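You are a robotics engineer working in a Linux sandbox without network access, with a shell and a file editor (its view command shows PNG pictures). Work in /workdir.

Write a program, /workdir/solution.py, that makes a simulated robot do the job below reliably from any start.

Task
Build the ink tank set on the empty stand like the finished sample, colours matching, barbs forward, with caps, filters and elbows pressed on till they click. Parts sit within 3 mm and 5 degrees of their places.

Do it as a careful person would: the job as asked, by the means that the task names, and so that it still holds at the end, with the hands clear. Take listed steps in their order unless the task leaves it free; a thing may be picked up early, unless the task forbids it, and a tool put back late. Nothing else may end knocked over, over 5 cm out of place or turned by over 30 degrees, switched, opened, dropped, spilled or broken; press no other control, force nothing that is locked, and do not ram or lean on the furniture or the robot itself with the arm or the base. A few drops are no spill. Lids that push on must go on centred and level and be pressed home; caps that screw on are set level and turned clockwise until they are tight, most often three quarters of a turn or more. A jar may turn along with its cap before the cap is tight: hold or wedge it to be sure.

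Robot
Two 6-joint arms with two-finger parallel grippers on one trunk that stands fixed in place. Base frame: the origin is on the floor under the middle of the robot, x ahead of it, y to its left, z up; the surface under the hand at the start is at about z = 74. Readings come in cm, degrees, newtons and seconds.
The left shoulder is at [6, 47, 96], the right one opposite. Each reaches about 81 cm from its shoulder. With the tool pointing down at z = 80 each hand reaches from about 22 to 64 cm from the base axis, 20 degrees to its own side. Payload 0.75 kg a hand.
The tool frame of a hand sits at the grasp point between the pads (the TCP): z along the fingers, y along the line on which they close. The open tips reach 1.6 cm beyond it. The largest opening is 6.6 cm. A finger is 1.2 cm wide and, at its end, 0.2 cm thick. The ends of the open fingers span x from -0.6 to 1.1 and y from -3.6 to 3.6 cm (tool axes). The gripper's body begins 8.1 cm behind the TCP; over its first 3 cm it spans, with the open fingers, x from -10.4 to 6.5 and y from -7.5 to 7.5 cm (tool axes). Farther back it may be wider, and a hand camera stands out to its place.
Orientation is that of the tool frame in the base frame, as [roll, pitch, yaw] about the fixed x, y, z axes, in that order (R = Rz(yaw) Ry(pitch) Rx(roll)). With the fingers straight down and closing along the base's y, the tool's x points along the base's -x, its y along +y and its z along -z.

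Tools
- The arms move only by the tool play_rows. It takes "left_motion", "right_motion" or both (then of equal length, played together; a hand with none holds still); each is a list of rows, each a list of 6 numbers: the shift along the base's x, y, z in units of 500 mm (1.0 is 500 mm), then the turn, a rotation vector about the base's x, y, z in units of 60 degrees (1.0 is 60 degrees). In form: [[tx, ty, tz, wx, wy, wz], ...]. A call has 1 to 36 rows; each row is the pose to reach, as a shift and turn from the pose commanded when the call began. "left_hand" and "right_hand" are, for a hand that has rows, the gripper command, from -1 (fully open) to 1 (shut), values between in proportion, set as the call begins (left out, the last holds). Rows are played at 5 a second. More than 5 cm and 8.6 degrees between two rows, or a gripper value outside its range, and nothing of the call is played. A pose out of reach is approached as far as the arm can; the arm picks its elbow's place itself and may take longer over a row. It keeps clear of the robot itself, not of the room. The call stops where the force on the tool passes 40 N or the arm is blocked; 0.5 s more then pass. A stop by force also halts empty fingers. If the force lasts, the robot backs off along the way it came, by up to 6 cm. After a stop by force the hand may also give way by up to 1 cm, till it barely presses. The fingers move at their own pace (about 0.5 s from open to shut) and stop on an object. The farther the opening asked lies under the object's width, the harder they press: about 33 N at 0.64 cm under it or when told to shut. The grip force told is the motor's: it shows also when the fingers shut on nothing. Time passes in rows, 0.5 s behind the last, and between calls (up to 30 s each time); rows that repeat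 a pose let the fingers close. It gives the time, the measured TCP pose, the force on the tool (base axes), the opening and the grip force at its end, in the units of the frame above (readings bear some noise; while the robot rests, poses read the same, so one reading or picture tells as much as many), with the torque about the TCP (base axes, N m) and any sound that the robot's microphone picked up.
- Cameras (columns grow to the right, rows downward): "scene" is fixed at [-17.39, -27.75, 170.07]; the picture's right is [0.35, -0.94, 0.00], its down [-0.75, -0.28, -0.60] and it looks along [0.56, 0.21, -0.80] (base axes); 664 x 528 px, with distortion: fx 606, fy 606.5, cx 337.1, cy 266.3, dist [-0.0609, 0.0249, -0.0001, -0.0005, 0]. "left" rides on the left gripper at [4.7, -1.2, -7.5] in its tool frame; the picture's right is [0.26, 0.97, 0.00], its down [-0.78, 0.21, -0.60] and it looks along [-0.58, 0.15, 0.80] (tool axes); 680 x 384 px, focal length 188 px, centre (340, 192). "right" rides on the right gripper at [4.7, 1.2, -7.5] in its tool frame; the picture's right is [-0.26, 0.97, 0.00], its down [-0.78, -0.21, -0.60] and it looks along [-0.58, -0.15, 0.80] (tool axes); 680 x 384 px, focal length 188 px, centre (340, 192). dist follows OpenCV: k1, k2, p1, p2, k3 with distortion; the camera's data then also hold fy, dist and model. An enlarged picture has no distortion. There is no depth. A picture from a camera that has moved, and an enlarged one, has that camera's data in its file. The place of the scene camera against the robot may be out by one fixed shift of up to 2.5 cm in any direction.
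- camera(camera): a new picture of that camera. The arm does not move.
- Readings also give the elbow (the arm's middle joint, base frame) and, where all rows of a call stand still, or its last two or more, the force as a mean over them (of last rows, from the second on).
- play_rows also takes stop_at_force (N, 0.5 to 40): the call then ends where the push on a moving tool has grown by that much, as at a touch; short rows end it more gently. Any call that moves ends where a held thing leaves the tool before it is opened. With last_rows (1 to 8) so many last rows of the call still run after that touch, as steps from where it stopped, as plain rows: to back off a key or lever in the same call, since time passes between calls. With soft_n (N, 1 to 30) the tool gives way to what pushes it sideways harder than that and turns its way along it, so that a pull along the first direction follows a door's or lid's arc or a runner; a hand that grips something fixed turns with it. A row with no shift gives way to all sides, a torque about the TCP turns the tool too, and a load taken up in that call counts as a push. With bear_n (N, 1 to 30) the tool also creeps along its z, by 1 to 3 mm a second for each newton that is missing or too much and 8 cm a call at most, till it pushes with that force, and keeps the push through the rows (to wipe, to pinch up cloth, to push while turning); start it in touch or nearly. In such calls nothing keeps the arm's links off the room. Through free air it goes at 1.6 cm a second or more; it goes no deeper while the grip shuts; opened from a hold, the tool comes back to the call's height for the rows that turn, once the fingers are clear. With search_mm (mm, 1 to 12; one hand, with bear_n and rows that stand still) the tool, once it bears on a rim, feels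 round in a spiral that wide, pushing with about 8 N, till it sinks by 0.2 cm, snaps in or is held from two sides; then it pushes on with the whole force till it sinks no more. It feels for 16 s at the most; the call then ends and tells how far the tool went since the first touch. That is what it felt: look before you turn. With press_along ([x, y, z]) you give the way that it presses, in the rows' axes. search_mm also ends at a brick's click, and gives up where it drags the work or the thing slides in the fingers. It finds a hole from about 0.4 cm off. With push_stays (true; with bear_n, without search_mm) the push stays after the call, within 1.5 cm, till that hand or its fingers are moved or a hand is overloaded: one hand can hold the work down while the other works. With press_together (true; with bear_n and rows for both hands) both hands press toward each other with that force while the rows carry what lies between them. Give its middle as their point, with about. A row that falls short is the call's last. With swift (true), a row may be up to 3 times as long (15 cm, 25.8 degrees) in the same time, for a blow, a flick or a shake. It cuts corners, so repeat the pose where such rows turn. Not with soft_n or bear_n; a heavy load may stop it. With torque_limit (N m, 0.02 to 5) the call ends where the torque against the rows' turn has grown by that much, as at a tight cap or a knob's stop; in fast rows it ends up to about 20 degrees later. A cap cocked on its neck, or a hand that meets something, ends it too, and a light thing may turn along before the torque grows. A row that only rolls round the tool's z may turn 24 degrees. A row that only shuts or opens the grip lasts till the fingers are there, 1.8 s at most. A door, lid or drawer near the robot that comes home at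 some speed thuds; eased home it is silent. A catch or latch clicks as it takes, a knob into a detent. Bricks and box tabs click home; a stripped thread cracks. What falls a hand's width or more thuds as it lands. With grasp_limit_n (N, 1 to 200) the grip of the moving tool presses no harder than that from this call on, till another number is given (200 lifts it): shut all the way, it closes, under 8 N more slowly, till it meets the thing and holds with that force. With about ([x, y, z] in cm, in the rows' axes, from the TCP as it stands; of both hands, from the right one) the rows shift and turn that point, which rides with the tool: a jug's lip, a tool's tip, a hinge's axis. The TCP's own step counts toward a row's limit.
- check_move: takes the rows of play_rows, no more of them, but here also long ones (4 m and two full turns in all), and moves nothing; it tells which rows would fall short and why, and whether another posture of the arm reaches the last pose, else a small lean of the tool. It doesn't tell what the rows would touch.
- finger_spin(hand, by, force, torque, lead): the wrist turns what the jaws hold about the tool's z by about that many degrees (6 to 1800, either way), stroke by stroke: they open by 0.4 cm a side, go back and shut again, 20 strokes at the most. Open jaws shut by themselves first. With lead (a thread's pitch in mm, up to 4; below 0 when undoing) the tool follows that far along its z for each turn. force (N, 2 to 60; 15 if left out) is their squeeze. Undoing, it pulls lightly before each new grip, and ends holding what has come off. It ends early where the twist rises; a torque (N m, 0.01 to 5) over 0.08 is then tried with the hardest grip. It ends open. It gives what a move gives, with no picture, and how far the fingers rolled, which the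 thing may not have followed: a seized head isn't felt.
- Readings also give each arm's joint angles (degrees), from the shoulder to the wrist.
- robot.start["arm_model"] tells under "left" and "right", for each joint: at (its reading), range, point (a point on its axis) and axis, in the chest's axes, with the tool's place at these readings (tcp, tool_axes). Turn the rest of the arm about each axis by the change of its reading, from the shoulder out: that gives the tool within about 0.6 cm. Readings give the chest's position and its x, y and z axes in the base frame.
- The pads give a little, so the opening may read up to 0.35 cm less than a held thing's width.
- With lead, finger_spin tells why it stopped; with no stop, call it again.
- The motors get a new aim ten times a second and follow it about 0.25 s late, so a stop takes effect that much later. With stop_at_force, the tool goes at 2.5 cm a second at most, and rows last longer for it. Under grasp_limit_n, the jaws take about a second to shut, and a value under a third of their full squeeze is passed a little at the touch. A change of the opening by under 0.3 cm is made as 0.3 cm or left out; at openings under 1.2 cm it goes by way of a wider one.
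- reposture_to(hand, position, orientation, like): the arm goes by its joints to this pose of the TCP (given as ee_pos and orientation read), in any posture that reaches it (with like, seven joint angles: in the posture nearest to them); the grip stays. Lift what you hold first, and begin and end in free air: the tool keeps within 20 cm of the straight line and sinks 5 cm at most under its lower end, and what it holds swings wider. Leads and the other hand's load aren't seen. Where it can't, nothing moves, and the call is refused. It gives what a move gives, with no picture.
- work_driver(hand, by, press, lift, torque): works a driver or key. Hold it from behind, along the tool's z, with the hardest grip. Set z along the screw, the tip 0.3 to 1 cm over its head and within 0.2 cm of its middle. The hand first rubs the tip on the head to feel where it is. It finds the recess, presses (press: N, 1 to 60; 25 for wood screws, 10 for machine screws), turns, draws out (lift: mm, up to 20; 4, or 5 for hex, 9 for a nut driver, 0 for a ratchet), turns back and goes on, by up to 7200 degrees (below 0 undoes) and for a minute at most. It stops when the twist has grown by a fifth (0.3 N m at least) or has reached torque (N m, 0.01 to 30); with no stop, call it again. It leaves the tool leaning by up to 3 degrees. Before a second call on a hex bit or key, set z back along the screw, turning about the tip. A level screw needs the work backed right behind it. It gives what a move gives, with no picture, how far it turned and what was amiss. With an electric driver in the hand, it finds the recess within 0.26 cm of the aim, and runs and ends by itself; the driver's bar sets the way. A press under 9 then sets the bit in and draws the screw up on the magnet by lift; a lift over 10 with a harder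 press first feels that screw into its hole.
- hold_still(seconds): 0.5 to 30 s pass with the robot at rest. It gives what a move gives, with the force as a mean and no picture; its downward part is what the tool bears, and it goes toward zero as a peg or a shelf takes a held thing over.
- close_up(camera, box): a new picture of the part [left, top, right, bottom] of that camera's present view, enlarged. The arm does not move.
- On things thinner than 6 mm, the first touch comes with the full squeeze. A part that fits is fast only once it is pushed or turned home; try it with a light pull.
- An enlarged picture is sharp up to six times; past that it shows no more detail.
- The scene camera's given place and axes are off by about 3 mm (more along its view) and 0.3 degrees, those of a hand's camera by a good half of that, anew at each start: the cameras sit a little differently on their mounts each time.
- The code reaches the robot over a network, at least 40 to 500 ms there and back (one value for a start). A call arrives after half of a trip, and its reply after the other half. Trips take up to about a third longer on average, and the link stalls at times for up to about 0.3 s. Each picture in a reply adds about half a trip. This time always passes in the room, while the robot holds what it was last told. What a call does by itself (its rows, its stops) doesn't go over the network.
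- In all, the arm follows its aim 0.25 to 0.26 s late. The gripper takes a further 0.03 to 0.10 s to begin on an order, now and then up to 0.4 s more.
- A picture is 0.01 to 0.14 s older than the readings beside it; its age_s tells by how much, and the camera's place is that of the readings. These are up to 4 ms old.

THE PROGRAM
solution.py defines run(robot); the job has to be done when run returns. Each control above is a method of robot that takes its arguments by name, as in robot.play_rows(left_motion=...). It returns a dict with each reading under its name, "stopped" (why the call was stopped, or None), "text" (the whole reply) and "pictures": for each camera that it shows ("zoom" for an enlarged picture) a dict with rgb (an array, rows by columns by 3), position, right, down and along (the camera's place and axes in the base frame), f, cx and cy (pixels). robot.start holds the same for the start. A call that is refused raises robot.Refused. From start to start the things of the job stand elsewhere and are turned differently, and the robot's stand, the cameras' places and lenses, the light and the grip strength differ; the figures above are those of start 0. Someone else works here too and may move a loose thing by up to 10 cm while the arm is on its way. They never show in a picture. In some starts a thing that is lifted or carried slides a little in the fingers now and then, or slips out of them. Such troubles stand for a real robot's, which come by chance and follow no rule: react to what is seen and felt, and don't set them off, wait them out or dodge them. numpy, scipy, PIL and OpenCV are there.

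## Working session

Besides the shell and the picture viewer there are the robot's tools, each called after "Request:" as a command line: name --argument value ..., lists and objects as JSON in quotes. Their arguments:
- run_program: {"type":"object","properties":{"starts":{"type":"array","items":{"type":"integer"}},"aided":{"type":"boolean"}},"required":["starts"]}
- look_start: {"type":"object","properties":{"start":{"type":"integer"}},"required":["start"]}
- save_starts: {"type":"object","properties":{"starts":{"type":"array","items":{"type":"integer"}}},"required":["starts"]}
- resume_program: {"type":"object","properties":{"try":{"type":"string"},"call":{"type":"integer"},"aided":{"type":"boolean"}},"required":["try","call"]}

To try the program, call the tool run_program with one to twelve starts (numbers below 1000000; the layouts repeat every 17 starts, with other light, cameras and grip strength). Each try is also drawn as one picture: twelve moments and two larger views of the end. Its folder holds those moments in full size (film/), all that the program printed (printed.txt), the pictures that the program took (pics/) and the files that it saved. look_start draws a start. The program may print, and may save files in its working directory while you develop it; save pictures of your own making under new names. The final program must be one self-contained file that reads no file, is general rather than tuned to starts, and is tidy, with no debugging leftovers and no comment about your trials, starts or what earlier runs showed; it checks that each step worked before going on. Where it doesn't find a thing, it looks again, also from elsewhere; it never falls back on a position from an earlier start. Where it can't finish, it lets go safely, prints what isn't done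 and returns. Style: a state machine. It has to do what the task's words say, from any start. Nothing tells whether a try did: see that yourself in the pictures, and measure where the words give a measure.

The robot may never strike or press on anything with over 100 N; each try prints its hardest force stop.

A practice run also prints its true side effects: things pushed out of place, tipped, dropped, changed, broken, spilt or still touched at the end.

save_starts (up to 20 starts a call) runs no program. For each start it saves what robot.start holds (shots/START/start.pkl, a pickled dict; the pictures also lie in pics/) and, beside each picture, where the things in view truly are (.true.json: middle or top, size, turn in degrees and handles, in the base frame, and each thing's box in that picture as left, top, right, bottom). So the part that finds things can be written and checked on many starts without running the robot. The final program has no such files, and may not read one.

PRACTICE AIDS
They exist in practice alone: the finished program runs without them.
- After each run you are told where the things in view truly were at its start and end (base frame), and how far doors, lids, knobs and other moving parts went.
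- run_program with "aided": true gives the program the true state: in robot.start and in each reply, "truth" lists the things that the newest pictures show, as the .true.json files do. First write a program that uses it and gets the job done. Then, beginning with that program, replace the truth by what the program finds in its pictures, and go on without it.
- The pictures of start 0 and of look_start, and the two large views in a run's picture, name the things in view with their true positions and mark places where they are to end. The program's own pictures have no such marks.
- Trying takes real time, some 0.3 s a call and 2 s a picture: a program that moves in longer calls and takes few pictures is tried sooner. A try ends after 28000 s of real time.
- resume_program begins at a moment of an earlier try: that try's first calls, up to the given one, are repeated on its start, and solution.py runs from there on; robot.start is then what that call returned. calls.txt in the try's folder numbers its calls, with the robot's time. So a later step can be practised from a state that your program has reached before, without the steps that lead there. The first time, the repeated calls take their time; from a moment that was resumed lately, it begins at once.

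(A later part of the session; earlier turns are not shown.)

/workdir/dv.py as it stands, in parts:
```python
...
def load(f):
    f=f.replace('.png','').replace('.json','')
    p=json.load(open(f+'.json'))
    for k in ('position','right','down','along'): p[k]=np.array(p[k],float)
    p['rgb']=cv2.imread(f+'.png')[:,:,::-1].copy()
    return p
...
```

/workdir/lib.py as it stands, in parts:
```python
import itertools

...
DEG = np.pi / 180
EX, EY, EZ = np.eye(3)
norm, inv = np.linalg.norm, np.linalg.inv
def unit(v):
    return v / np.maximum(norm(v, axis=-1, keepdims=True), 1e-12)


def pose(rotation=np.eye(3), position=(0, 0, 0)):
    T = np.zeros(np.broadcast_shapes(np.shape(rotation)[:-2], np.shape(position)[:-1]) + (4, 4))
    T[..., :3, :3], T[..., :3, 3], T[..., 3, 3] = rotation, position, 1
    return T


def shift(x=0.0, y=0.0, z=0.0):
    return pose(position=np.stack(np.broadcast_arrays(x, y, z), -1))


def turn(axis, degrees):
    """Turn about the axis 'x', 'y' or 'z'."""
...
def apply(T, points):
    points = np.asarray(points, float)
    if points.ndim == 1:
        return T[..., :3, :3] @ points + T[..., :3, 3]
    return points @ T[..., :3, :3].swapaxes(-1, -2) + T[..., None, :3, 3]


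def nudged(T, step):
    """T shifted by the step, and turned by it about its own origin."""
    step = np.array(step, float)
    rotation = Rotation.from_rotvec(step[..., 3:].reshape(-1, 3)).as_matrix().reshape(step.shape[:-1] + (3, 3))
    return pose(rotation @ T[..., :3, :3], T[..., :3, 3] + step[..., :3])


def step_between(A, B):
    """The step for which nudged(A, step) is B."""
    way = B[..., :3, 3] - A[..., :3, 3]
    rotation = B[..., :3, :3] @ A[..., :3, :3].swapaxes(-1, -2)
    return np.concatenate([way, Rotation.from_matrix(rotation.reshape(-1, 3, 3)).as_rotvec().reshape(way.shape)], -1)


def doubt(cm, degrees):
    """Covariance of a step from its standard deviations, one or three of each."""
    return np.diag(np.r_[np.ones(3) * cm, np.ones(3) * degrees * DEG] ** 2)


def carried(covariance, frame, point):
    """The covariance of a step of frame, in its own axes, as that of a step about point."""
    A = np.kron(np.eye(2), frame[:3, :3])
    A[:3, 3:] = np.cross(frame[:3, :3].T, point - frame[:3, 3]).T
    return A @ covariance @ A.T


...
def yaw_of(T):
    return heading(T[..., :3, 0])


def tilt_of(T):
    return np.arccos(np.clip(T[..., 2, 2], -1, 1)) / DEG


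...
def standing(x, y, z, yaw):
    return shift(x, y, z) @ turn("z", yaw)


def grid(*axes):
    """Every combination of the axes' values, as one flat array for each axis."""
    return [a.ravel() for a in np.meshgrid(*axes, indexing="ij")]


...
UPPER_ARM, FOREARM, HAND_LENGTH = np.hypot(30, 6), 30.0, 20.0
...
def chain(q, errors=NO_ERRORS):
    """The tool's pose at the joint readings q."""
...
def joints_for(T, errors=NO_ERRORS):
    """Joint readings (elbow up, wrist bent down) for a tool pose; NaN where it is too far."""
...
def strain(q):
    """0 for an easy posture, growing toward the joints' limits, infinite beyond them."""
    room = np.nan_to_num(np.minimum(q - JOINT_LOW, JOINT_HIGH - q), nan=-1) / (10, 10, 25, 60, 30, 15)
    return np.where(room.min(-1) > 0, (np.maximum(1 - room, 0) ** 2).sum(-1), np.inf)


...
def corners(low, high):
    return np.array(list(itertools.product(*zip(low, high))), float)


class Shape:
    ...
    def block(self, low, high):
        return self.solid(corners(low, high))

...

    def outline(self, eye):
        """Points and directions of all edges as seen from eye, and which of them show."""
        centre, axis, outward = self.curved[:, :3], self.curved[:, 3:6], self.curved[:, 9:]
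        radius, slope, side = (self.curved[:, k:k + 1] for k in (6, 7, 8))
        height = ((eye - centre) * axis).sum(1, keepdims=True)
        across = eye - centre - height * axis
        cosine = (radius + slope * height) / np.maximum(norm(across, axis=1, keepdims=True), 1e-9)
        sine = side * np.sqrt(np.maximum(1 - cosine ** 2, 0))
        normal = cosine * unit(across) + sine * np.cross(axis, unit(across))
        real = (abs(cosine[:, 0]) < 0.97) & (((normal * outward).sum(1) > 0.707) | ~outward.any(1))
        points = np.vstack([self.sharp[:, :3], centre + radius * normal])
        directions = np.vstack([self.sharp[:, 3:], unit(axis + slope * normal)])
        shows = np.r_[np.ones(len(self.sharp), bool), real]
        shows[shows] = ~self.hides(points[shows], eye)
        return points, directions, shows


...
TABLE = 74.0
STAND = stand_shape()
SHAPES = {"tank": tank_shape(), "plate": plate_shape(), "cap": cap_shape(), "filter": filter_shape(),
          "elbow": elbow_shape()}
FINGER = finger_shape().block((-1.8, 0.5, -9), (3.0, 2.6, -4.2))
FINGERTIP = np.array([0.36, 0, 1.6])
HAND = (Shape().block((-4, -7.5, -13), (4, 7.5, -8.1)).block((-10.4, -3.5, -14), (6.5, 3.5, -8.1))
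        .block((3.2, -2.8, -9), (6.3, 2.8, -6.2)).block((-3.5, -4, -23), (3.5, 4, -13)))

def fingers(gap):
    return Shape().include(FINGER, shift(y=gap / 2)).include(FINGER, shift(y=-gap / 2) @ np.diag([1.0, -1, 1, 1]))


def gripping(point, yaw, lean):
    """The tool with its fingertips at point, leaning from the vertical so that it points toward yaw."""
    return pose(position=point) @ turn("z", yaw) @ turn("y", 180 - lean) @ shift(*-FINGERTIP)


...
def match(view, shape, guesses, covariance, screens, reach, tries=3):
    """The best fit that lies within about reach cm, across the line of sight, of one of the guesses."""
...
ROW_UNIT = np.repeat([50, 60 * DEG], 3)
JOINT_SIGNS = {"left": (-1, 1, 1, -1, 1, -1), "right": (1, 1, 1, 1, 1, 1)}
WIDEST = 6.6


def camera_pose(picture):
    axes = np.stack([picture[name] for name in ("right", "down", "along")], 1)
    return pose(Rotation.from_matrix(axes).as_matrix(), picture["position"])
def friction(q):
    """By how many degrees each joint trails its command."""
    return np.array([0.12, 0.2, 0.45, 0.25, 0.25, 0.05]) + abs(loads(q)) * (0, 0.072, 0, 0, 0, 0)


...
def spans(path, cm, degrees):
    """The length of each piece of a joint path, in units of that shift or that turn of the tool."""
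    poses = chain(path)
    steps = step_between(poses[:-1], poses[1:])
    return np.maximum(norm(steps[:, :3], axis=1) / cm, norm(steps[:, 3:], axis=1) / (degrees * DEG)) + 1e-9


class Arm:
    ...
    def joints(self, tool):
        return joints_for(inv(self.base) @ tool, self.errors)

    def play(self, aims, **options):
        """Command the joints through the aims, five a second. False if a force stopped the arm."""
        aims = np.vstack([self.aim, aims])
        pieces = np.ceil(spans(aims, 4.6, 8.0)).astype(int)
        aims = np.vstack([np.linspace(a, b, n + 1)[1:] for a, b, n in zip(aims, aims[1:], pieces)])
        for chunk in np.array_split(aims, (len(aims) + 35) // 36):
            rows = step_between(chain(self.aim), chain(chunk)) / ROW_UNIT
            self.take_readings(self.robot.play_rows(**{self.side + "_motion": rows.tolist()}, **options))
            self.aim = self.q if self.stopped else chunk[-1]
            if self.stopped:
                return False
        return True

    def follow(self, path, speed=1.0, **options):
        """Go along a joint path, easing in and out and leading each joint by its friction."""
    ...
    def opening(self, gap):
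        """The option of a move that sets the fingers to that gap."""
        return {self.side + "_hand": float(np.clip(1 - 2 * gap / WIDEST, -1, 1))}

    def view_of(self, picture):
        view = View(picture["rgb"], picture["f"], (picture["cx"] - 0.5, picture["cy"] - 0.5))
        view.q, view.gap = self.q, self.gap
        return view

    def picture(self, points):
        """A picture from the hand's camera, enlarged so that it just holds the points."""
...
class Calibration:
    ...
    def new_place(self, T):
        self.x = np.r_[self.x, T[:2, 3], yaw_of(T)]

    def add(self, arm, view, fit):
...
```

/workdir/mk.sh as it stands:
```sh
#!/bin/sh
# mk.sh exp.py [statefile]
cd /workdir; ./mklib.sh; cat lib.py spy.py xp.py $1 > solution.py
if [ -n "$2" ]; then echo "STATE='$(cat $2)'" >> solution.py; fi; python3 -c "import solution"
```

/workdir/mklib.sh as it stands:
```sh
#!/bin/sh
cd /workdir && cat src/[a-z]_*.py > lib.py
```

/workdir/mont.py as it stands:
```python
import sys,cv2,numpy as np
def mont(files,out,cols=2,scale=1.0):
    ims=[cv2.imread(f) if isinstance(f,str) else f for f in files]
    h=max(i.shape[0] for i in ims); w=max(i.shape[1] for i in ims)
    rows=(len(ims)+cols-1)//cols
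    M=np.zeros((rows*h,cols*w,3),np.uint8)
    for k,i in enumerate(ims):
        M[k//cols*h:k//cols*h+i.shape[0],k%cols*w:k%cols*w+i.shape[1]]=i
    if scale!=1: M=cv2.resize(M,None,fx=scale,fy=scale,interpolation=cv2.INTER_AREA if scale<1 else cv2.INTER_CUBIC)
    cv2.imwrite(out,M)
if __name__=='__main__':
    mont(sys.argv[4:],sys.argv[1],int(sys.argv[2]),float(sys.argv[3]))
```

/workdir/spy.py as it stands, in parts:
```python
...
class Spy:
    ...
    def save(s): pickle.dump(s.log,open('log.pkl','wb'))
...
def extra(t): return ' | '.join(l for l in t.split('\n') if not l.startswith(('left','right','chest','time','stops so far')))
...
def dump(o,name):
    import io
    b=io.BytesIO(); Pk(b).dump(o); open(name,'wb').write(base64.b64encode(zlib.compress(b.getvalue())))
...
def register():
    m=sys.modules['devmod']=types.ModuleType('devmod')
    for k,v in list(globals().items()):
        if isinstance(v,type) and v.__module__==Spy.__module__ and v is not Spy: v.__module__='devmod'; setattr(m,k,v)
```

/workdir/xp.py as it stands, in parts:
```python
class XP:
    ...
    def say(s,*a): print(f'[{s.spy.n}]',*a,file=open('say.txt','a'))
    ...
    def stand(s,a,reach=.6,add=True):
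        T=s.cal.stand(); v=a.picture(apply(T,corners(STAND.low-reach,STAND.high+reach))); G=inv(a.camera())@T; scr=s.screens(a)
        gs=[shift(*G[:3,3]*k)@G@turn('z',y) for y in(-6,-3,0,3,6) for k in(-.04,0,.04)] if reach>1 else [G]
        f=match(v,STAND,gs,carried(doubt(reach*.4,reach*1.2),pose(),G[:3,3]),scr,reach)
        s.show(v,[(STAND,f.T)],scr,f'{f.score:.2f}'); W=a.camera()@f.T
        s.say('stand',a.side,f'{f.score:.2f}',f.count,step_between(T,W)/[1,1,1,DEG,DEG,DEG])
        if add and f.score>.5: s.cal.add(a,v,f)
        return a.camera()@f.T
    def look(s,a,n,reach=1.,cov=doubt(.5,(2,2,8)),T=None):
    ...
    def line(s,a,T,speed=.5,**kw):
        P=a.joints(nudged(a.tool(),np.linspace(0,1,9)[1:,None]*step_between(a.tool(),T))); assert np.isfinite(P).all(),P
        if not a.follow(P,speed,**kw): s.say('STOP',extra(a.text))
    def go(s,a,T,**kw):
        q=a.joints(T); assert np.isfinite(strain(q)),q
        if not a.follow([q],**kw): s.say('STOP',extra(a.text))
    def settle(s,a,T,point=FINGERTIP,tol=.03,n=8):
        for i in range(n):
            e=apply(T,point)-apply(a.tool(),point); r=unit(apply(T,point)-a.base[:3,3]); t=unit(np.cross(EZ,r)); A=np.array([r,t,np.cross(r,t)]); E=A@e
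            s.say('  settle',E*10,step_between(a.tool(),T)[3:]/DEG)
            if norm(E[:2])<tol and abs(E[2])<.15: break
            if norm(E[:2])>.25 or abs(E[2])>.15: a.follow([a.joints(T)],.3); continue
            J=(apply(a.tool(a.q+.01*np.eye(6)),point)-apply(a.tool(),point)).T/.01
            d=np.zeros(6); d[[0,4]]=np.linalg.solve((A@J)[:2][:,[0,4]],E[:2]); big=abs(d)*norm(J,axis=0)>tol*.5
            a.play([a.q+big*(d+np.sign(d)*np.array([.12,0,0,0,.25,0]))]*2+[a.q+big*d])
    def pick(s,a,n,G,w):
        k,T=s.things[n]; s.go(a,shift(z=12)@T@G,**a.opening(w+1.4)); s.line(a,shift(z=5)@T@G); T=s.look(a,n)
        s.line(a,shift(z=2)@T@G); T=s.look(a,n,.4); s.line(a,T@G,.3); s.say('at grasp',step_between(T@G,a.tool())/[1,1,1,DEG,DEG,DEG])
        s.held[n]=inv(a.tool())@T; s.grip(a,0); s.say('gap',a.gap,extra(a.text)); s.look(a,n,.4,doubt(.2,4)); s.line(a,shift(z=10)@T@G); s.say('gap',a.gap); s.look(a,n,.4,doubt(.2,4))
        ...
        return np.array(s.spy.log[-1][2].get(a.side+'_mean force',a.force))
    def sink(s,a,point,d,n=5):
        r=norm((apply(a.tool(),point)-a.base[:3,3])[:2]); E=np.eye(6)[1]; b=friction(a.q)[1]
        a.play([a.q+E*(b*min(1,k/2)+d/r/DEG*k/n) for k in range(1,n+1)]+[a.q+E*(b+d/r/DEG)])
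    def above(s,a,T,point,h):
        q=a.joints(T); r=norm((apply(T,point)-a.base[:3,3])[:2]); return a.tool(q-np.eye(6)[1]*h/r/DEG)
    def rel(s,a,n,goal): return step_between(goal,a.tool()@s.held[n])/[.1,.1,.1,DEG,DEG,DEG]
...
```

```bash
cd /workdir && cat > t7.py <<'E'
from dv import *; from lib import *
np.set_printoptions(precision=2)
D=sum([pickle.load(open(f'runs/011_start{s}/d.pkl','rb')) for s in(0,17)],[])
for S in range(6):
    E=np.array([e for k,s,e in D if s==S]); n=norm(E[:,:7,:2],axis=2)
    print(S,'rad',np.sqrt((E[:,:7,0]**2).mean(0)),'tan',np.sqrt((E[:,:7,1]**2).mean(0)),'z',E[:,6,2].mean().round(2),E[:,6,2].std().round(2),'first<.3',[int(np.argmax(np.r_[x<.3,True])) for x in n])
    print('    sink',(E[:,6]-E[:,7]).T.round(1).tolist())
E
python3 t7.py
```

```text
0 rad [1.73 1.03 0.77 0.74 0.6  0.38 0.19] tan [1.59 1.56 0.72 0.38 0.44 0.41 0.68] z 0.0 1.13 first<.3 [3, 7, 5, 7, 5, 7, 4, 7]
    sink [[-0.1, -0.3, 0.7, -0.2, 1.2, -0.2, -0.3, -0.3], [-0.1, -1.0, 0.4, -0.2, 0.7, 0.2, -1.1, 0.6], [-4.7, -0.7, -0.4, -2.8, -1.2, -1.6, -0.9, -5.0]]
1 rad [0.38 0.65 0.21 0.3  0.42 0.53 0.33] tan [0.9  0.9  0.64 0.19 0.42 0.37 0.4 ] z -1.64 0.96 first<.3 [5, 7, 3, 0, 3, 2, 3, 0]
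    sink [[-1.1, 0.9, -0.3, -0.4, -0.6, 0.6, 0.3, -0.4], [-0.8, 0.0, 0.7, 0.2, 0.4, 0.7, 0.4, 0.4], [-5.9, -3.9, -3.4, -2.6, -3.6, -2.2, -2.1, -3.4]]
2 rad [0.92 0.4  0.46 0.46 0.31 0.33 0.22] tan [0.54 0.49 0.38 0.39 0.21 0.16 0.24] z -1.19 0.97 first<.3 [5, 2, 6, 4, 1, 1, 2, 4]
    sink [[-0.3, -0.0, 0.2, 0.3, -0.1, 0.1, -0.6, -0.7], [0.4, -0.9, 0.4, 0.1, 0.4, -0.1, 0.1, 1.1], [-7.4, -2.6, -2.4, -2.9, -3.0, -2.1, -2.7, -3.7]]
3 rad [1.39 0.43 0.48 0.35 0.56 0.4  0.81] tan [0.95 1.03 0.85 0.73 0.43 0.5  0.39] z -0.82 1.12 first<.3 [7, 4, 7, 7, 7, 7, 7, 4]
    sink [[-0.7, -0.2, -0.5, 0.6, -0.7, 0.6, 0.5, -0.1], [-0.1, -0.5, 0.3, 0.0, -0.1, 0.1, -0.3, 0.5], [-2.8, -5.4, -3.4, -0.1, -4.8, -2.1, -2.6, -2.1]]
4 rad [0.32 1.35 0.84 0.43 0.68 0.65 0.75] tan [1.25 2.48 1.18 0.65 0.6  0.56 0.6 ] z -0.74 0.97 first<.3 [6, 7, 7, 0, 7, 7, 2, 0]
    sink [[-0.3, -1.8, -2.4, -0.3, -1.0, -0.9, 0.2, -0.6], [1.7, -0.1, 1.3, 1.9, 1.4, 1.3, 0.6, 1.2], [-2.6, -4.0, -5.5, -2.7, -2.6, -2.0, -1.1, -0.2]]
5 rad [0.87 0.59 0.43 0.32 0.26 0.29 0.27] tan [0.85 0.77 0.82 0.67 0.49 0.38 0.33] z -2.25 1.92 first<.3 [7, 7, 7, 3, 7, 4, 7, 6]
    sink [[-0.5, -0.6, -0.8, 0.5, -0.8, -0.7, 0.4, 0.1], [0.6, 0.2, -0.3, -0.1, -0.1, 0.7, 1.2, -0.4], [-1.7, -8.6, -4.0, -2.9, -3.1, -9.3, -4.2, -3.2]]
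```

```bash
cd /workdir/runs/010_start0; ls pics | grep png | tr '\n' ' '; python3 ../../mont.py ../../tmp/m.png 2 1 d0003.jpg d0004.jpg d0107.jpg d0115.jpg
```

```text
084_zoom.png 088_zoom.png 089_zoom.png 207_zoom.png 208_zoom.png 211_zoom.png 212_zoom.png 216_zoom.png 
```

View /workdir/tmp/m.png

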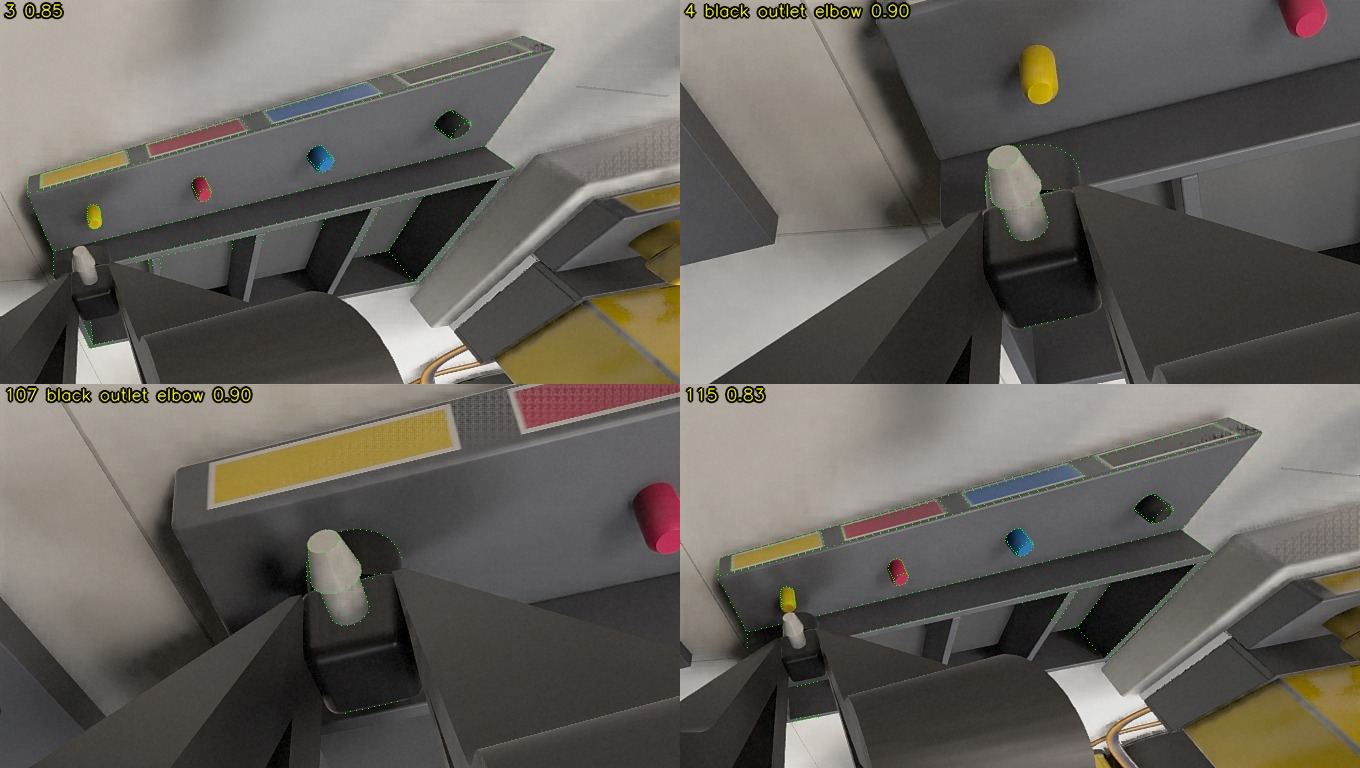

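```bash
cd /workdir && python3 - <<'E'
s=open('xp.py').read()
i=s.index("    def settle("); j=s.index("    def pick(")
s=s[:i]+'''    def axes(s,a,p): r=unit(p-a.base[:3,3]); t=unit(np.cross(EZ,r)); return np.array([r,t,np.cross(r,t)])
    def stir(s,a,A,move,radii,dip=0,rate=2.2,**kw):
        j=np.arange(len(radii))*rate; P=(move+np.c_[np.cos(j),np.sin(j),0*j]*radii[:,None])@A
        return a.play(joints_for(pose(position=P)@chain(a.aim))+np.outer(dip+0*j,np.eye(6)[1]),**kw)
    def settle(s,a,T,point=FINGERTIP,tol=.03,n=8):
        g=apply(T,point); A=s.axes(a,g); R=[]
        for i in range(n):
            E=A@(g-apply(a.tool(),point)); R.append(round(norm(E[:2])*10,1))
            if norm(E[:2])<tol and abs(E[2])<.25: break
            if norm(E[:2])>.3 or abs(E[2])>.25: a.follow([a.joints(T)],.3); a.play([a.q]); continue
            s.stir(a,A,E*[.7,.7,0],np.r_[np.linspace(.35,.1,9),0])
        s.say('  settle',*R,E*10)
'''+s[j:]
i=s.index("    def sink("); j=s.index("    def above(")
s=s[:i]+'''    def sink(s,a,point,d,n=5,radius=0,rate=2.2):
        p=apply(a.tool(),point); r=norm((p-a.base[:3,3])[:2]); b=friction(a.q)[1]-(a.aim-a.q)[1]
        s.stir(a,s.axes(a,p),np.zeros(3),np.r_[0,np.ones(n)*radius,0],np.r_[b*.6,b+np.linspace(0,1,n+1)*d/r/DEG],rate)
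'''+s[j:]
open('xp.py','w').write(s)
E
cat > e7.py <<'E'
def main(x):
    a=x.R; n='black outlet elbow'; rel=shift(-4.425,-6,1.1); rng=np.random.default_rng(0)
    def tool(h,d=(0,0)): return shift(d[0],d[1],h)@goal@inv(x.held[n])
    goal=x.cal.stand()@rel
    x.go(a,tool(14)); x.line(a,tool(3)); x.look(a,n,.4,doubt(.2,4)); P=x.held[n][:3,3]
    for S in 'dddddddddddd'+'bca'*4:
        W=x.stand(a,add=False); x.cal.x[-3:]=np.r_[W[:2,3],yaw_of(W)]; goal=W@rel
        d=unit(rng.normal(size=2))*(.02 if S=='d' else .1)
        x.settle(a,x.above(a,tool(.95,d),P,.45),P,.05); r0=x.rel(a,n,goal)[:3]; h=r0[2]/10-.95
        if S=='d': x.sink(a,P,h+.3)
        if S=='b': x.sink(a,P,h+.35,24,.2)
        if S=='c': x.sink(a,P,h+.35,24,.35)
        if S=='a': x.sink(a,P,h); x.say(x.rel(a,n,goal)[:3]); t=x.spy.t; a.play([a.aim]*3,bear_n=4,press_along=[0,0,-1],search_mm=2.5); x.say(x.spy.t-t)
        x.say('TRIAL',S,d*10,r0,'->',x.rel(a,n,goal)[:3],a.force,extra(a.text))
        x.line(a,shift(z=2)@a.tool(),.3); x.line(a,tool(2),.3)
E
./mk.sh e7.py runs/009_start0/state_66.b64
```

```text
(no output)
```

Request:
resume_program --try "009_start0" --call 66 --aided true

```text
start 0: the program ran to its end; ended at 655 s after 271 calls; force stops 0; side effects: ts elbow black is still touched; picture: runs/012_start0/film.png
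truly, at the start (base frame, cm): tank cover plate middle [46.0, -17.0, 75.1], turned 0.0 degrees; black square tank middle [47.9, 36.8, 78.8], turned -159.0 degrees; blue square tank middle [42.3, 3.2, 78.8], turned 171.0 degrees; red square tank middle [49.5, 14.0, 78.8], turned -147.0 degrees; yellow square tank middle [40.5, 41.3, 78.8], turned -179.0 degrees; black filler cap middle [32.7, -27.3, 74.8], turned 151.0 degrees; white disc filter middle [49.2, -26.7, 75.3], turned -170.0 degrees; black outlet elbow middle [33.9, -16.3, 75.0], turned -66.0 degrees; blue filler cap middle [54.1, -42.3, 74.8], turned -66.0 degrees; white disc filter middle [33.5, -11.6, 75.3], turned -168.0 degrees; blue outlet elbow middle [42.4, -25.1, 75.0], turned -13.0 degrees; red filler cap middle [39.6, -3.2, 74.8], turned 93.0 degrees; white disc filter middle [55.8, -47.6, 75.3], turned 154.0 degrees; red outlet elbow middle [37.4, -28.9, 74.6], turned 173.0 degrees; yellow filler cap middle [33.7, -32.7, 74.8], turned -145.0 degrees; white disc filter middle [37.8, -23.2, 75.3], turned -141.0 degrees
truly, at the end (base frame, cm): tank cover plate middle [46.0, -17.0, 75.1], turned 0.0 degrees; black square tank middle [47.9, 36.8, 78.8], turned -159.0 degrees; blue square tank middle [42.3, 3.2, 78.8], turned 171.0 degrees; red square tank middle [49.5, 14.0, 78.8], turned -147.0 degrees; yellow square tank middle [40.5, 41.3, 78.8], turned -179.0 degrees; black filler cap middle [32.7, -27.3, 74.8], turned 151.0 degrees; white disc filter middle [49.2, -26.7, 75.3], turned -170.0 degrees; black outlet elbow middle [49.1, -8.7, 78.0], turned -94.0 degrees; blue filler cap middle [54.1, -42.3, 74.8], turned -66.0 degrees; white disc filter middle [33.5, -11.6, 75.3], turned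 -168.0 degrees; blue outlet elbow middle [42.4, -25.1, 75.0], turned -13.0 degrees; red filler cap middle [39.6, -3.2, 74.8], turned 93.0 degrees; white disc filter middle [55.8, -47.6, 75.3], turned 154.0 degrees; red outlet elbow middle [37.4, -28.9, 74.6], turned 173.0 degrees; yellow filler cap middle [33.7, -32.7, 74.8], turned -145.0 degrees; white disc filter middle [37.8, -23.2, 75.3], turned -141.0 degrees
calls 271
```

```bash
cd /workdir && grep -v settle runs/012_start0/say.txt | cut -c1-170
```

```text
[3] look black outlet elbow 0.92 102 [50.89 -8.36 77.67] [ 0.05 -0.02 -0.03 -0.    0.02  0.35]
[4] stand right 0.84 709 [-0.06 -0.03 -0.02  0.01 -0.04 -0.04]
[15] TRIAL d [ 0.14 -0.14] [ 1.79  1.14 16.34] -> [ 0.75 -0.27  9.26] [0.  0.4 4.9] 
[18] stand right 0.82 656 [-0.02  0.   -0.04  0.03  0.    0.01]
[21] TRIAL d [0.2  0.03] [ 1.71  1.   14.54] -> [ 0.87 -0.81  9.62] [-4.5 -5.2  4.8] 
[24] stand right 0.83 676 [ 0.04  0.03 -0.01  0.06 -0.01  0.  ]
[29] TRIAL d [-0.17  0.11] [ 1.19  1.13 14.31] -> [-0.08  0.19 10.16] [0.2 0.  0.9] 
[32] stand right 0.83 671 [-0.01 -0.01 -0.    0.02  0.   -0.  ]
[36] TRIAL d [0.16 0.12] [ 1.38  1.13 13.84] -> [-1.06 -0.59  6.96] [-1.9 -0.5  1.1] 
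[39] stand right 0.84 722 [-0.01 -0.02 -0.   -0.01 -0.02 -0.14]
[45] TRIAL d [-0.1  -0.17] [ 1.12  1.54 15.11] -> [-0.63 -0.07  8.23] [-0.8 -1.   1.3] 
[48] stand right 0.83 674 [-0.01 -0.01 -0.    0.07  0.03 -0.  ]
[62] TRIAL d [-0.2   0.01] [ 2.72  1.86 17.72] -> [1.47 0.05 9.34] [-2.9 -2.1  5. ] 
[65] stand right 0.83 697 [ 0.   -0.01 -0.01  0.02 -0.01 -0.02]
[69] TRIAL d [-0.2  -0.02] [ 1.09  0.68 14.56] -> [-1.27 -0.06  8.3 ] [-3.2 -2.6  3.6] 
[72] stand right 0.84 700 [-0.    0.02 -0.01  0.03 -0.03  0.02]
[89] TRIAL d [-0.17 -0.1 ] [-2.81 -1.22  9.21] -> [-2.59 -1.01  9.12] [-4.4 -3.4  5.1] 
[92] stand right 0.83 680 [ 0.01  0.   -0.    0.05 -0.04  0.03]
[98] TRIAL d [-0.17 -0.1 ] [ 1.    0.94 15.07] -> [-0.85 -0.4   7.89] [0.6 0.3 2.6] 
[101] stand right 0.82 661 [ 0.   -0.02  0.01  0.06 -0.01 -0.03]
[114] TRIAL d [0.07 0.19] [ 1.08  1.04 13.76] -> [0.5  0.68 9.24] [-4.3 -3.7  4.2] 
[117] stand right 0.83 708 [-0.04  0.01 -0.02  0.02  0.01 -0.01]
[120] TRIAL d [-0.02  0.2 ] [ 1.52  1.22 15.13] -> [0.51 0.33 9.09] [-2.2 -1.8  2.7] 
[123] stand right 0.84 687 [ 0.05 -0.    0.01  0.01 -0.02 -0.02]
[132] TRIAL d [-0.18  0.09] [ 0.96  1.5  15.09] -> [-0.57 -0.12  8.43] [0.6 0.  1.6] 
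[135] stand right 0.83 698 [-0.02  0.02  0.    0.04 -0.02  0.02]
[142] TRIAL b [0.99 0.1 ] [ 1.96  1.65 15.55] -> [-1.09 -0.6   3.9 ] [-4.1 -3.2  0.4] 
[145] stand right 0.83 706 [-0.05 -0.03 -0.03  0.1   0.17 -0.16]
[158] TRIAL c [-0.63 -0.78] [ 3.25  1.11 19.13] -> [ 1.27 -0.24  9.55] [-1.2 -1.2  8. ] 
[161] stand right 0.83 701 [ 0.01 -0.01 -0.01  0.01  0.01 -0.04]
[174] [-1.2  -0.66  9.58]
[175] 18.100000000000023
[175] TRIAL a [-0.9   0.43] [ 0.21  0.5  13.84] -> [-2.07 -0.95  1.38] [-0.6 -1.1  2.2] the right tool went since the first touch: [-0.11, -0.11, -0.01]
[178] stand right 0.83 644 [-0.09 -0.13  0.01  0.07  0.01 -1.11]
[181] TRIAL b [-0.98 -0.2 ] [-0.93  0.39 11.92] -> [-1.15 -0.6   6.64] [-3.6 -3.   0.9] 
[184] stand right 0.83 676 [-0.08 -0.08 -0.01  0.02  0.02 -0.37]
[188] TRIAL c [-0.28  0.96] [ 0.36  2.08 14.02] -> [-2.27 -0.6   2.59] [1.  0.5 0.7] 
[191] stand right 0.83 707 [-0.13 -0.11 -0.    0.03 -0.05 -0.81]
[203] [0.75 0.61 9.41]
[204] 6.400000000000034
[204] TRIAL a [0.52 0.86] [ 1.86  1.73 14.88] -> [-3.28 -2.64  1.27] [-0.1  1.7  3.4] the right tool went since the first touch: [-0.43, -0.34, -0.8] | stopped in row 3 (
[207] stand right 0.84 672 [-0.29 -0.34 -0.01  0.   -0.03 -0.74]
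[212] TRIAL b [-0.98 -0.19] [-0.54  0.16 12.19] -> [-1.03 -0.59  6.86] [2.3 1.4 1.4] 
[215] stand right 0.84 706 [-0.03 -0.05  0.01  0.02 -0.06 -0.28]
[223] TRIAL c [0.46 0.89] [ 2.24  2.46 16.26] -> [1.26 1.41 8.96] [-2.5 -4.   3.9] 
[226] stand right 0.84 665 [ 0.01  0.01 -0.02  0.05 -0.03  0.03]
[240] [-1.08  1.69 11.23]
[241] 18.5
[241] TRIAL a [-0.64  0.77] [-0.34  1.17 13.63] -> [-1.16 -1.56  1.27] [1.9 1.1 2.1] the right tool went since the first touch: [-0.12, -0.51, -0.81] | stopped in row 3 (
[244] stand right 0.84 725 [-0.15 -0.25  0.   -0.02 -0.   -0.24]
[252] TRIAL b [0.86 0.5 ] [ 1.83  2.   14.27] -> [-0.51 -0.31  5.26] [-1.8 -2.8  1.3] 
[255] stand right 0.84 730 [-0.   -0.   -0.01  0.05 -0.    0.06]
[261] TRIAL c [ 0.64 -0.76] [ 1.76  0.63 15.44] -> [ 2.22 -0.73  9.14] [1.2 2.1 5.9] 
[264] stand right 0.84 681 [-0.01 -0.03 -0.01  0.04 -0.   -0.02]
[268] [ 0.38  0.76 10.05]
[269] 5.100000000000023
[269] TRIAL a [0.6 0.8] [ 1.37  1.87 14.31] -> [-0.55  0.56  1.05] [-0.8 -0.2  5.4] the right tool went since the first touch: [-0.19, -0.11, -0.8] | stopped in row 3 (ri
```

```bash
cd /workdir
cat > src/h_bench.py <<'E'
# ----------------------------------------------------------------------------
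# The bench: what is where, what is in the way, and how the hands get about.
# ----------------------------------------------------------------------------

class Part:
    """A part. T is its pose on the table, in the tool of its holder, or (in a slot) on the stand."""

    def __init__(self, kind, colour, T):
        self.kind, self.colour, self.shape, self.T = kind, colour, SHAPES[kind], T
        self.holder = self.slot = None


class Bench:
    def __init__(self, robot):
        self.arms = [Arm(robot, side) for side in ("left", "right")]
        self.parts = []
        self.stand = None
        self.others = []  # shape and pose of what else is in the way

    def pose_of(self, part):
        if part.holder:
            return part.holder.tool() @ part.T
        return part.T if part.slot is None else self.stand @ part.T

    def load_of(self, arm):
        return next((part for part in self.parts if part.holder is arm), None)

    def cloud(self, but=None):
        """Points on everything that a hand must keep off."""
        things = [(p.shape, self.pose_of(p)) for p in self.parts if p is not but and not p.holder] + self.others
        if self.stand is not None:
            things.append((STAND, self.stand))
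        return np.vstack([np.zeros((0, 3))] + [apply(T, shape.surface) for shape, T in things])

    def route(self, arm, goal):
        """A joint path to the tool pose goal that goes up, across and down, as low as is safe."""
        cloud, load, start = self.cloud(), self.load_of(arm), arm.tool()
        ends = np.array([FINGERTIP]) if load is None else apply(load.T, load.shape.vertices)

        def room(T):
            gaps = list(clearances(T, arm.gap, cloud))
            if load:
                gaps.append(load.shape.nearest(apply(inv(T @ load.T), cloud)))
            return min(*gaps, apply(T, ends)[:, 2].min() - TABLE)

        def column(T, height):
            return arm.raised(T, np.linspace(0, max(TABLE + height - apply(T, ends)[:, 2].min(), 0), 9))

        near = spans(np.array([arm.q, arm.joints(goal)]), 6, 30)[0] < 1
        routes = []
        for height, tuck in ((0, 0), (5, 0), (12.5, 0), (12.5, 12), (17, 0), (17, 12), (20, 25))[0 if near else 2:]:
            up, down = column(start, height), column(goal, height)[::-1]
            across = np.linspace(up[-1], down[0], 21) + np.outer(np.sin(np.linspace(0, np.pi, 21)), TUCK) * tuck
            gaps = [room(T) for T in arm.tool(across)]
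            routes.append((min(gaps), np.vstack([up, across, down])))
            if min(gaps) > np.clip(min(gaps[0], gaps[-1]) - 0.2, 0.8, 2.2):
                return routes[-1][1]
        return max(routes, key=lambda route: route[0])[1]

    def go(self, arm, goal, gap=None):
        """Take the tool to the pose goal, with the other arm out of its way."""
        for other in self.arms:
            if other is not arm and abs(other.q - RESTING).max() > 8:
                other.follow(self.route(other, other.tool(RESTING)))
        return arm.follow(self.route(arm, goal), **({} if gap is None else arm.opening(gap)))

    def viewpoints(self, arm, target, distances, leans):
        """Free tool poses from which the hand's camera looks at target, the easiest first."""
        yaw, lean, distance = grid(np.arange(-120, 121, 20), leans, distances)
        tools = gripping(target, yaw, lean) @ pose(position=FINGERTIP - arm.mount[:3, 3] - np.outer(distance, SIGHT))
        cost, cloud = strain(arm.joints(tools)), self.cloud()
        return [tools[k] for k in np.argsort(cost) if cost[k] < 1 and min(clearances(tools[k], WIDEST, cloud)) > 2]

    def screens(self, arm, view, but=()):
        """What may hide a thing in a view: shapes, their poses in the camera's frame, margins."""
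        back = inv(arm.camera(view.q))
        screens = [(fingers(view.gap), inv(arm.mount), 0.12)]
        for part in self.parts:
            if part not in but and part.holder in (None, arm):
                T = inv(arm.mount) @ part.T if part.holder else back @ self.pose_of(part)
                screens.append((part.shape, T, 0.1))
        return screens


def clearances(tool, gap, cloud):
    """How far the fingers, and the rest of the hand, keep off the cloud and the table."""
    near = apply(inv(tool), cloud[norm(cloud - apply(tool, -8 * EZ), axis=1) < 17])
    near[:, 1] = abs(near[:, 1])
    return (min(FINGER.nearest(near - gap / 2 * EY), apply(tool, FINGER.vertices)[:, 2].min() - TABLE),
            min(HAND.nearest(near), apply(tool, HAND.vertices)[:, 2].min() - TABLE))


E
python3 - <<'E'
s=open('src/c_shape.py').read()
s=s.replace('''    def outline(self, eye):''','''    def nearest(self, points, limit=4.0):
        """The distance of the nearest of the points, up to limit."""
        close = ((points > self.low - limit) & (points < self.high + limit)).all(1)
        return self.distance(points[close]).min(initial=limit)

    def box(self, margin=0.0):
        return corners(self.low - margin, self.high + margin)

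    @functools.cached_property
    def surface(self):
        """Points spread over the outside."""
        step = 4 * self.spacing
        points = np.stack(grid(*(np.linspace(a, b, int((b - a) / step) + 2) for a, b in zip(self.low, self.high))), 1)
        distance = self.distance(points)
        points = np.vstack([self.vertices, points[(distance < 0.3 * step) & (distance > -0.7 * step)]])
        return points[np.unique(np.round(2 * points / step), axis=0, return_index=True)[1]]

    def outline(self, eye):''')
open('src/c_shape.py','w').write(s)
s=open('src/a_base.py').read().replace('import itertools','import functools\nimport itertools')
open('src/a_base.py','w').write(s)
s=open('src/f_arm.py').read()
s=s.replace('''    def play(self''','''    def raised(self, tool, heights):
        """Joints for the tool lifted by each height, and drawn in where that is out of reach."""
        wrist = apply(inv(self.base) @ tool, -HAND_LENGTH * EZ)
        reach = np.maximum(norm(wrist) - 0.05 * heights, 57.5)
        excess = np.maximum(norm(wrist[:2]) - np.sqrt(reach ** 2 - (wrist[2] + heights) ** 2), 0)
        return self.joints(shift(*np.outer(-unit(wrist[:2]), excess), heights) @ tool)

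    def play(self''')
s=s.replace('''WIDEST = 6.6
''','''WIDEST = 6.6
RESTING = np.array([0.0, -20, 110, 0, 90, 0])
TUCK = np.array([0, -1.0, 1, 0, 0, 0])    # draws the hand toward the shoulder
SIGHT = unit(np.array([-0.2, 0, 1]))      # where, in tool axes, the camera sees past the fingers
''')
s=s.replace('''    def view_of(''','''    def set_gap(self, gap):
        self.play([self.aim], **self.opening(gap))

    def view_of(''')
open('src/f_arm.py','w').write(s)
s=open('src/d_models.py').read()
s=s.replace('''

def fingers(gap):''','''
# Where the hands keep out, from the stand: the back of the desk, and the sample until it has been seen.
BACK_OF_DESK = Shape(0.45).block((8, -5, 2), (12, 6, 45)).block((14, -60, 0), (17, 50, 20))
SAMPLE_ZONE = Shape(0.45).block((-5, 9, 8), (12, 33, 14.3))
TANK_ZONE = Shape(0.45).block((-26, -12, 9), (8, 50, 9.6))


@functools.lru_cache(8)
def fingers(gap):''')
open('src/d_models.py','w').write(s)
E
cat > src/i_sight.py <<'E'
# ----------------------------------------------------------------------------
# Looking at things whose place is roughly known.
# ----------------------------------------------------------------------------

def find_mount(arm):
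    """Find how the camera sits on the hand, from the fingers' outline at two openings."""
    T = inv(arm.told_mount)
    covariance = carried(doubt(0.2, 0.2), pose(), T[:3, 3])
    for gap in (1.5, 5.0):
        arm.set_gap(gap)
        view = arm.picture(apply(arm.tool(), corners((-1, -gap / 2 - 1.2, -1.5), (1.5, gap / 2 + 1.2, 2))))
        fit = match(view, fingers(arm.gap), [T], covariance, (), 0.5)
        if fit.score < 0.55:
            return False
        T, covariance = fit.T, inv(inv(covariance) + 0.3 * fit.information)
    arm.mount = inv(T)
    return True


def variants(T, turns, depths=(0,)):
    """A pose in the camera's frame, turned about its z and moved by shares of its distance."""
    return [pose(position=depth * T[:3, 3]) @ T @ turn("z", angle) for angle in turns for depth in depths]


def search_stand(bench, arm, view, middle):
    """The best fit of the stand within some 12 cm of middle."""
    back, screens, fits = inv(arm.camera(view.q)), bench.screens(arm, view), []
    for x, y in zip(*grid((-8, 0, 8), (-8, 0, 8))):
        T = back @ shift(middle[0] + x, middle[1] + y, TABLE)
        guesses = variants(T, np.arange(-20, 21, 4), (-0.05, 0, 0.05))
        fits.append(match(view, STAND, guesses, doubt(4, 6), screens, 5.5, 2))
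    return max(fits, key=lambda fit: fit.score * min(fit.count, 600))


def stand_fit(bench, arm, reach):
    """A view of the stand, which is within reach cm of its known place, and its fit."""
    view = arm.picture(apply(bench.stand, STAND.box(reach)))
    T = inv(arm.camera(view.q)) @ bench.stand
    guesses = variants(T, np.array([-1.2, 0, 1.2]) * reach, np.array([-0.012, 0, 0.012]) * reach)
    covariance = carried(doubt(0.4 * reach, 1.2 * reach), pose(), T[:3, 3])
    return view, match(view, STAND, guesses, covariance, bench.screens(arm, view), reach)


E
cat >> spy.py <<'E'
SPY=None; SHOW=True
def say(*a): print(f'[{SPY.n if SPY else 0}]',*a,file=open('say.txt','a'))
E
cat > e9.py <<'E'
register()
def run(robot):
    global SPY
    spy=SPY=Spy(robot); V=[]
    try:
        b=Bench(spy); cal=Calibration(b.arms)
        for a in b.arms: a.lens.rgb=None
        def keep(tag,a,v): V.append((tag,a.side,v.rgb.astype(np.uint8),v.f,v.centre,v.q,v.gap))
        for a,sg in zip(b.arms,(1,-1)):
            b.go(a,gripping((38,sg*8,98),-sg*15,20),WIDEST)
            v=a.picture(apply(shift(50,0,TABLE),STAND.box((12,12,0)))); keep('first',a,v)
            f=search_stand(b,a,v,(50,0)); W=a.camera()@f.T; say('search',f.score,f.count,W[:3,3],yaw_of(W),tilt_of(W))
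            say('mount',find_mount(a))
            if b.stand is None: cal.new_place(W)
            cal.add(a,v,f); used=[a.q]
            for reach in (3,2,1.5,1.2,1.2):
                b.stand=cal.stand(); b.others=[(s,b.stand) for s in(BACK_OF_DESK,SAMPLE_ZONE,TANK_ZONE)]
                P=np.array(b.viewpoints(a,apply(b.stand,STAND.middle),(25,30,38),(5,15,25,35))); Q=a.joints(P)
                T=P[np.argmax(norm((Q[:,None]-used)*[2,1,1,1,1,.5],axis=2).min(1))]; b.go(a,T,WIDEST); used.append(a.q)
                v,f=stand_fit(b,a,reach); say('stand',a.q.round(),round(f.score,2),f.count,step_between(b.stand,a.camera()@f.T)/[1,1,1,DEG,DEG,DEG]); keep('stand',a,v)
                if f.score>.5: cal.add(a,v,f)
                if reach in(2,1.5): keep('wide',a,a.view_of(spy.camera(camera=a.side)['pictures'][a.side]))
            b.stand=cal.stand(); say('STAND',cal.x[-3:])
            for x,y,w,h in ([(4,20,9,14),(-10,12,17,12),(-10,28,17,12),(-8,44,17,12)] if sg>0 else [(-10,-3,17,8),(-8,-15,17,8),(-8,-27,17,8),(-8,-38,17,8),(-8,-49,17,8)]):
                c=apply(b.stand,(x,y,0)); P=np.array(b.viewpoints(a,c,(30,34),(-20,-10,0,10,20)))
                C=P@a.mount; d=unit(c-C[:,:3,3])
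                cost=strain(a.joints(P))+3*C[:,1 if w>h else 0,0]**2+((np.arccos(-d[:,2])/DEG-20)/20)**2+np.maximum(-42-P[:,1,3],0)
                b.go(a,P[np.argmin(cost)]); v=a.picture(c+corners((-w,-h,0),(w,h,0))); keep('survey',a,v); say('survey',a.q.round(),v.f,cost.min())
        dump(b,'bench.b64')
    except Exception: print(traceback.format_exc())
    finally: spy.save(); pickle.dump(V,open('views.pkl','wb'))
E
cat > fake.py <<'E'
"""dry-run robot: perfect arm, replays start pictures"""
import pickle,numpy as np,copy,lib
from lib import *
class Fake:
    Refused=Exception
    def __init__(s,n):
        s.start=pickle.load(open(f'/workdir/shots/{n}/start.pkl','rb')); s.r=copy.copy(s.start); s.A={h:Arm(s,h) for h in('left','right')}; s.T={h:a.tool() for h,a in s.A.items()}
    def play_rows(s,**k):
        for h,a in s.A.items():
            if h+'_motion' in k:
                R=np.array(k[h+'_motion']); assert np.isfinite(R).all(); T=s.T[h]=nudged(s.T[h],R[-1]*ROW_UNIT); s.r['time']+=.7+.2*len(R)
                s.r[h+'_ee_pos']=T[:3,3]; s.r[h+'_orientation']=Rotation.from_matrix(T[:3,:3]).as_euler('xyz',True); s.r[h+'_joint angles']=np.insert(a.joints(T)*JOINT_SIGNS[h],2,0)
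                if h+'_hand' in k: s.r[h+'_finger_gap']=3.3*(1-k[h+'_hand'])
        return dict(s.r)
    def close_up(s,camera,box=None):
        C=s.T[camera]@s.A[camera].told_mount; p=dict(s.start['pictures'][camera],position=C[:3,3],right=C[:3,0],down=C[:3,1],along=C[:3,2]); return {'pictures':{'zoom':p,camera:p},'text':''}
    camera=close_up
E
./mklib.sh; cat lib.py spy.py e9.py > solution.py; cat > t8.py <<'E'
from solution import *; from fake import Fake; import time
for n in range(17):
    r=Fake(n); b=Bench(r); o=[]
    for a in b.arms:
        t=time.time(); f=search_stand(b,a,a.lens,(50,0)); W=a.camera()@f.T; o.append(f'{f.score:.2f} {f.count} {W[:3,3].round(1)} {yaw_of(W):.0f} {tilt_of(W):.0f}')
    print(n,*o,f'{time.time()-t:.1f}s',sep=' | ')
E
python3 t8.py
```

```text
0 | 0.82 777 [55.  -1.9 73.3] 3 1 | 0.38 975 [ 43.9 -11.4  70.2] -3 11 | 2.3s
1 | 0.80 810 [58.3  3.4 75.4] -3 8 | 0.57 598 [56.2 -3.  73.8] -1 4 | 2.4s
2 | 0.85 899 [50.4  0.8 73.9] -3 3 | 0.90 398 [51.8  2.9 77.5] -7 15 | 2.2s
3 | 0.82 1027 [61.9  3.  74.2] -2 4 | 0.52 862 [62.5 -4.6 73.7] -6 5 | 2.3s
4 | 0.86 934 [45.  -3.1 74.2] -3 6 | 0.86 922 [45.9 -2.4 74.4] -1 3 | 2.3s
5 | 0.82 1152 [58.9  4.5 72.5] 2 2 | 0.91 333 [51.6  7.9 73.6] 4 21 | 2.0s
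6 | 0.83 1158 [44.8  2.4 73.4] 1 1 | 0.89 746 [48.8  1.8 73.5] -2 5 | 2.0s
7 | 0.81 625 [55.9 -1.9 73.5] -2 3 | 0.89 327 [53.8 -1.2 77.1] 2 20 | 2.2s
8 | 0.81 1167 [52.1  4.8 74.2] 2 5 | 0.93 346 [51.4  5.4 76.6] -1 18 | 2.2s
9 | 0.87 1147 [49.7  3.7 73.4] 3 2 | 0.98 279 [52.7  5.9 72.9] -2 17 | 2.1s
10 | 0.85 1047 [46.6  1.3 74. ] -4 5 | 0.87 786 [47.4  0.6 72.6] -1 5 | 2.2s
11 | 0.89 977 [50.3 -6.4 73.6] 1 0 | 0.84 454 [ 48.8 -11.9  80.2] -1 15 | 2.1s
12 | 0.85 642 [51.2  2.3 74.1] -3 4 | 0.84 622 [49.5  2.6 76.7] -1 8 | 2.4s
13 | 0.83 957 [46.9 -2.2 74.9] -1 4 | 0.86 1018 [44.1 -2.3 73.2] 2 1 | 2.3s
14 | 0.84 1171 [49.6  1.6 74.1] -2 2 | 0.32 459 [45.7 -4.9 78.1] -2 7 | 2.0s
15 | 0.85 997 [47.  -0.8 74.2] 0 7 | 0.89 844 [47.6 -0.3 75.2] -2 4 | 2.2s
16 | 0.83 916 [45.8 -1.4 74.3] -2 3 | 0.87 1182 [45.1 -3.3 73.7] -1 2 | 2.6s
```

```bash
cd /workdir && sed -i 's/shift(50,0,TABLE)/shift(52,0,TABLE)/; s/v,(50,0))/v,(53,0))/' e9.py && cat lib.py spy.py e9.py > solution.py && cat > t8.py <<'E'
import solution as S; from solution import *; from fake import Fake; import time
for X in((62,-1),(44.5,-3)):
    class F: score=.9; count=1000; information=inv(doubt(.02,.05))
    def fk(a): f=F(); f.T=inv(a.camera())@standing(*X,74,-2); return f
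    S.search_stand=lambda b,a,v,m:fk(a); S.stand_fit=lambda b,a,r:(a.picture(apply(b.stand,STAND.box())),fk(a)); S.find_mount=lambda a:1
    S.say=lambda *a:print(*a) if a[0]!='stand' else None
    t=time.time(); r=Fake(3); S.run(r); print(time.time()-t,r.r['time'])
print([len(s.surface) for s in list(SHAPES.values())+[STAND,BACK_OF_DESK,SAMPLE_ZONE,TANK_ZONE]], chain(RESTING)[:3,3])
E
python3 t8.py; rm -f log.pkl views.pkl bench.b64 say.txt
```

```text
search 0.9 1000 [62. -1. 74.] -2.0 0.0
mount 1
STAND [62. -1. -2.]
survey [-25.  33.  65.   2.  61.  -6.] 187.6 0.3518244947974499
survey [-23.  43.  51. -19.  83.  79.] 187.6 0.33459606231788147
survey [ -32.   35.   56.    9.   93. -112.] 187.6 0.024363144313417903
survey [-14.  27.  73.  10.  81. -96.] 187.6 0.024363144313417903
search 0.9 1000 [62. -1. 74.] -2.0 0.0
mount 1
STAND [62. -1. -2.]
survey [ 33.  47.  42.  19.  83. 112.] 187.6 0.4249569273000838
survey [ 25.  45.  37.   9.  94. -74.] 187.6 0.10992367076051078
survey [ 32.  34.  63. -10.  86. 113.] 187.6 0.023314279698481932
survey [ 20.  24.  78. -10.  80. 102.] 187.6 0.023314279698481932
survey [ 16.  19.  89. -21.  75. 102.] 187.6 0.3337345118966105
0.5874505043029785 78.3
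search 0.9 1000 [44.5 -3.  74. ] -2.0 0.0
mount 1
STAND [44.5 -3.  -2. ]
survey [-36.  20.  85.   3.  67. -18.] 187.6 0.029864784145009864
survey [-43.  15.  89. -10.  70.  60.] 187.6 0.024363144313417958
survey [ -48.   11.   97.    8.   78. -130.] 187.6 0.024363144313417903
survey [ -25.   -2.  114.   10.   71. -109.] 187.6 0.024363144313417903
search 0.9 1000 [44.5 -3.  74. ] -2.0 0.0
mount 1
STAND [44.5 -3.  -2. ]
survey [ 47.  22.  81.   9.  72. -55.] 187.6 0.02331427969848198
survey [ 54.  22.  80.  -7.  85. 135.] 187.6 0.023314279698481932
survey [ 43.   4. 105.  -9.  75. 126.] 187.6 0.023314279698481932
survey [ 29.  -7. 119. -10.  71. 112.] 187.6 0.023314279698481932
survey [ 27. -13. 123. -20.  77. 113.] 187.6 0.3337345118966114
0.7670881748199463 83.7
[246, 270, 198, 259, 239, 444, 2276, 474, 1440] [25.38  0.   10.24]
```

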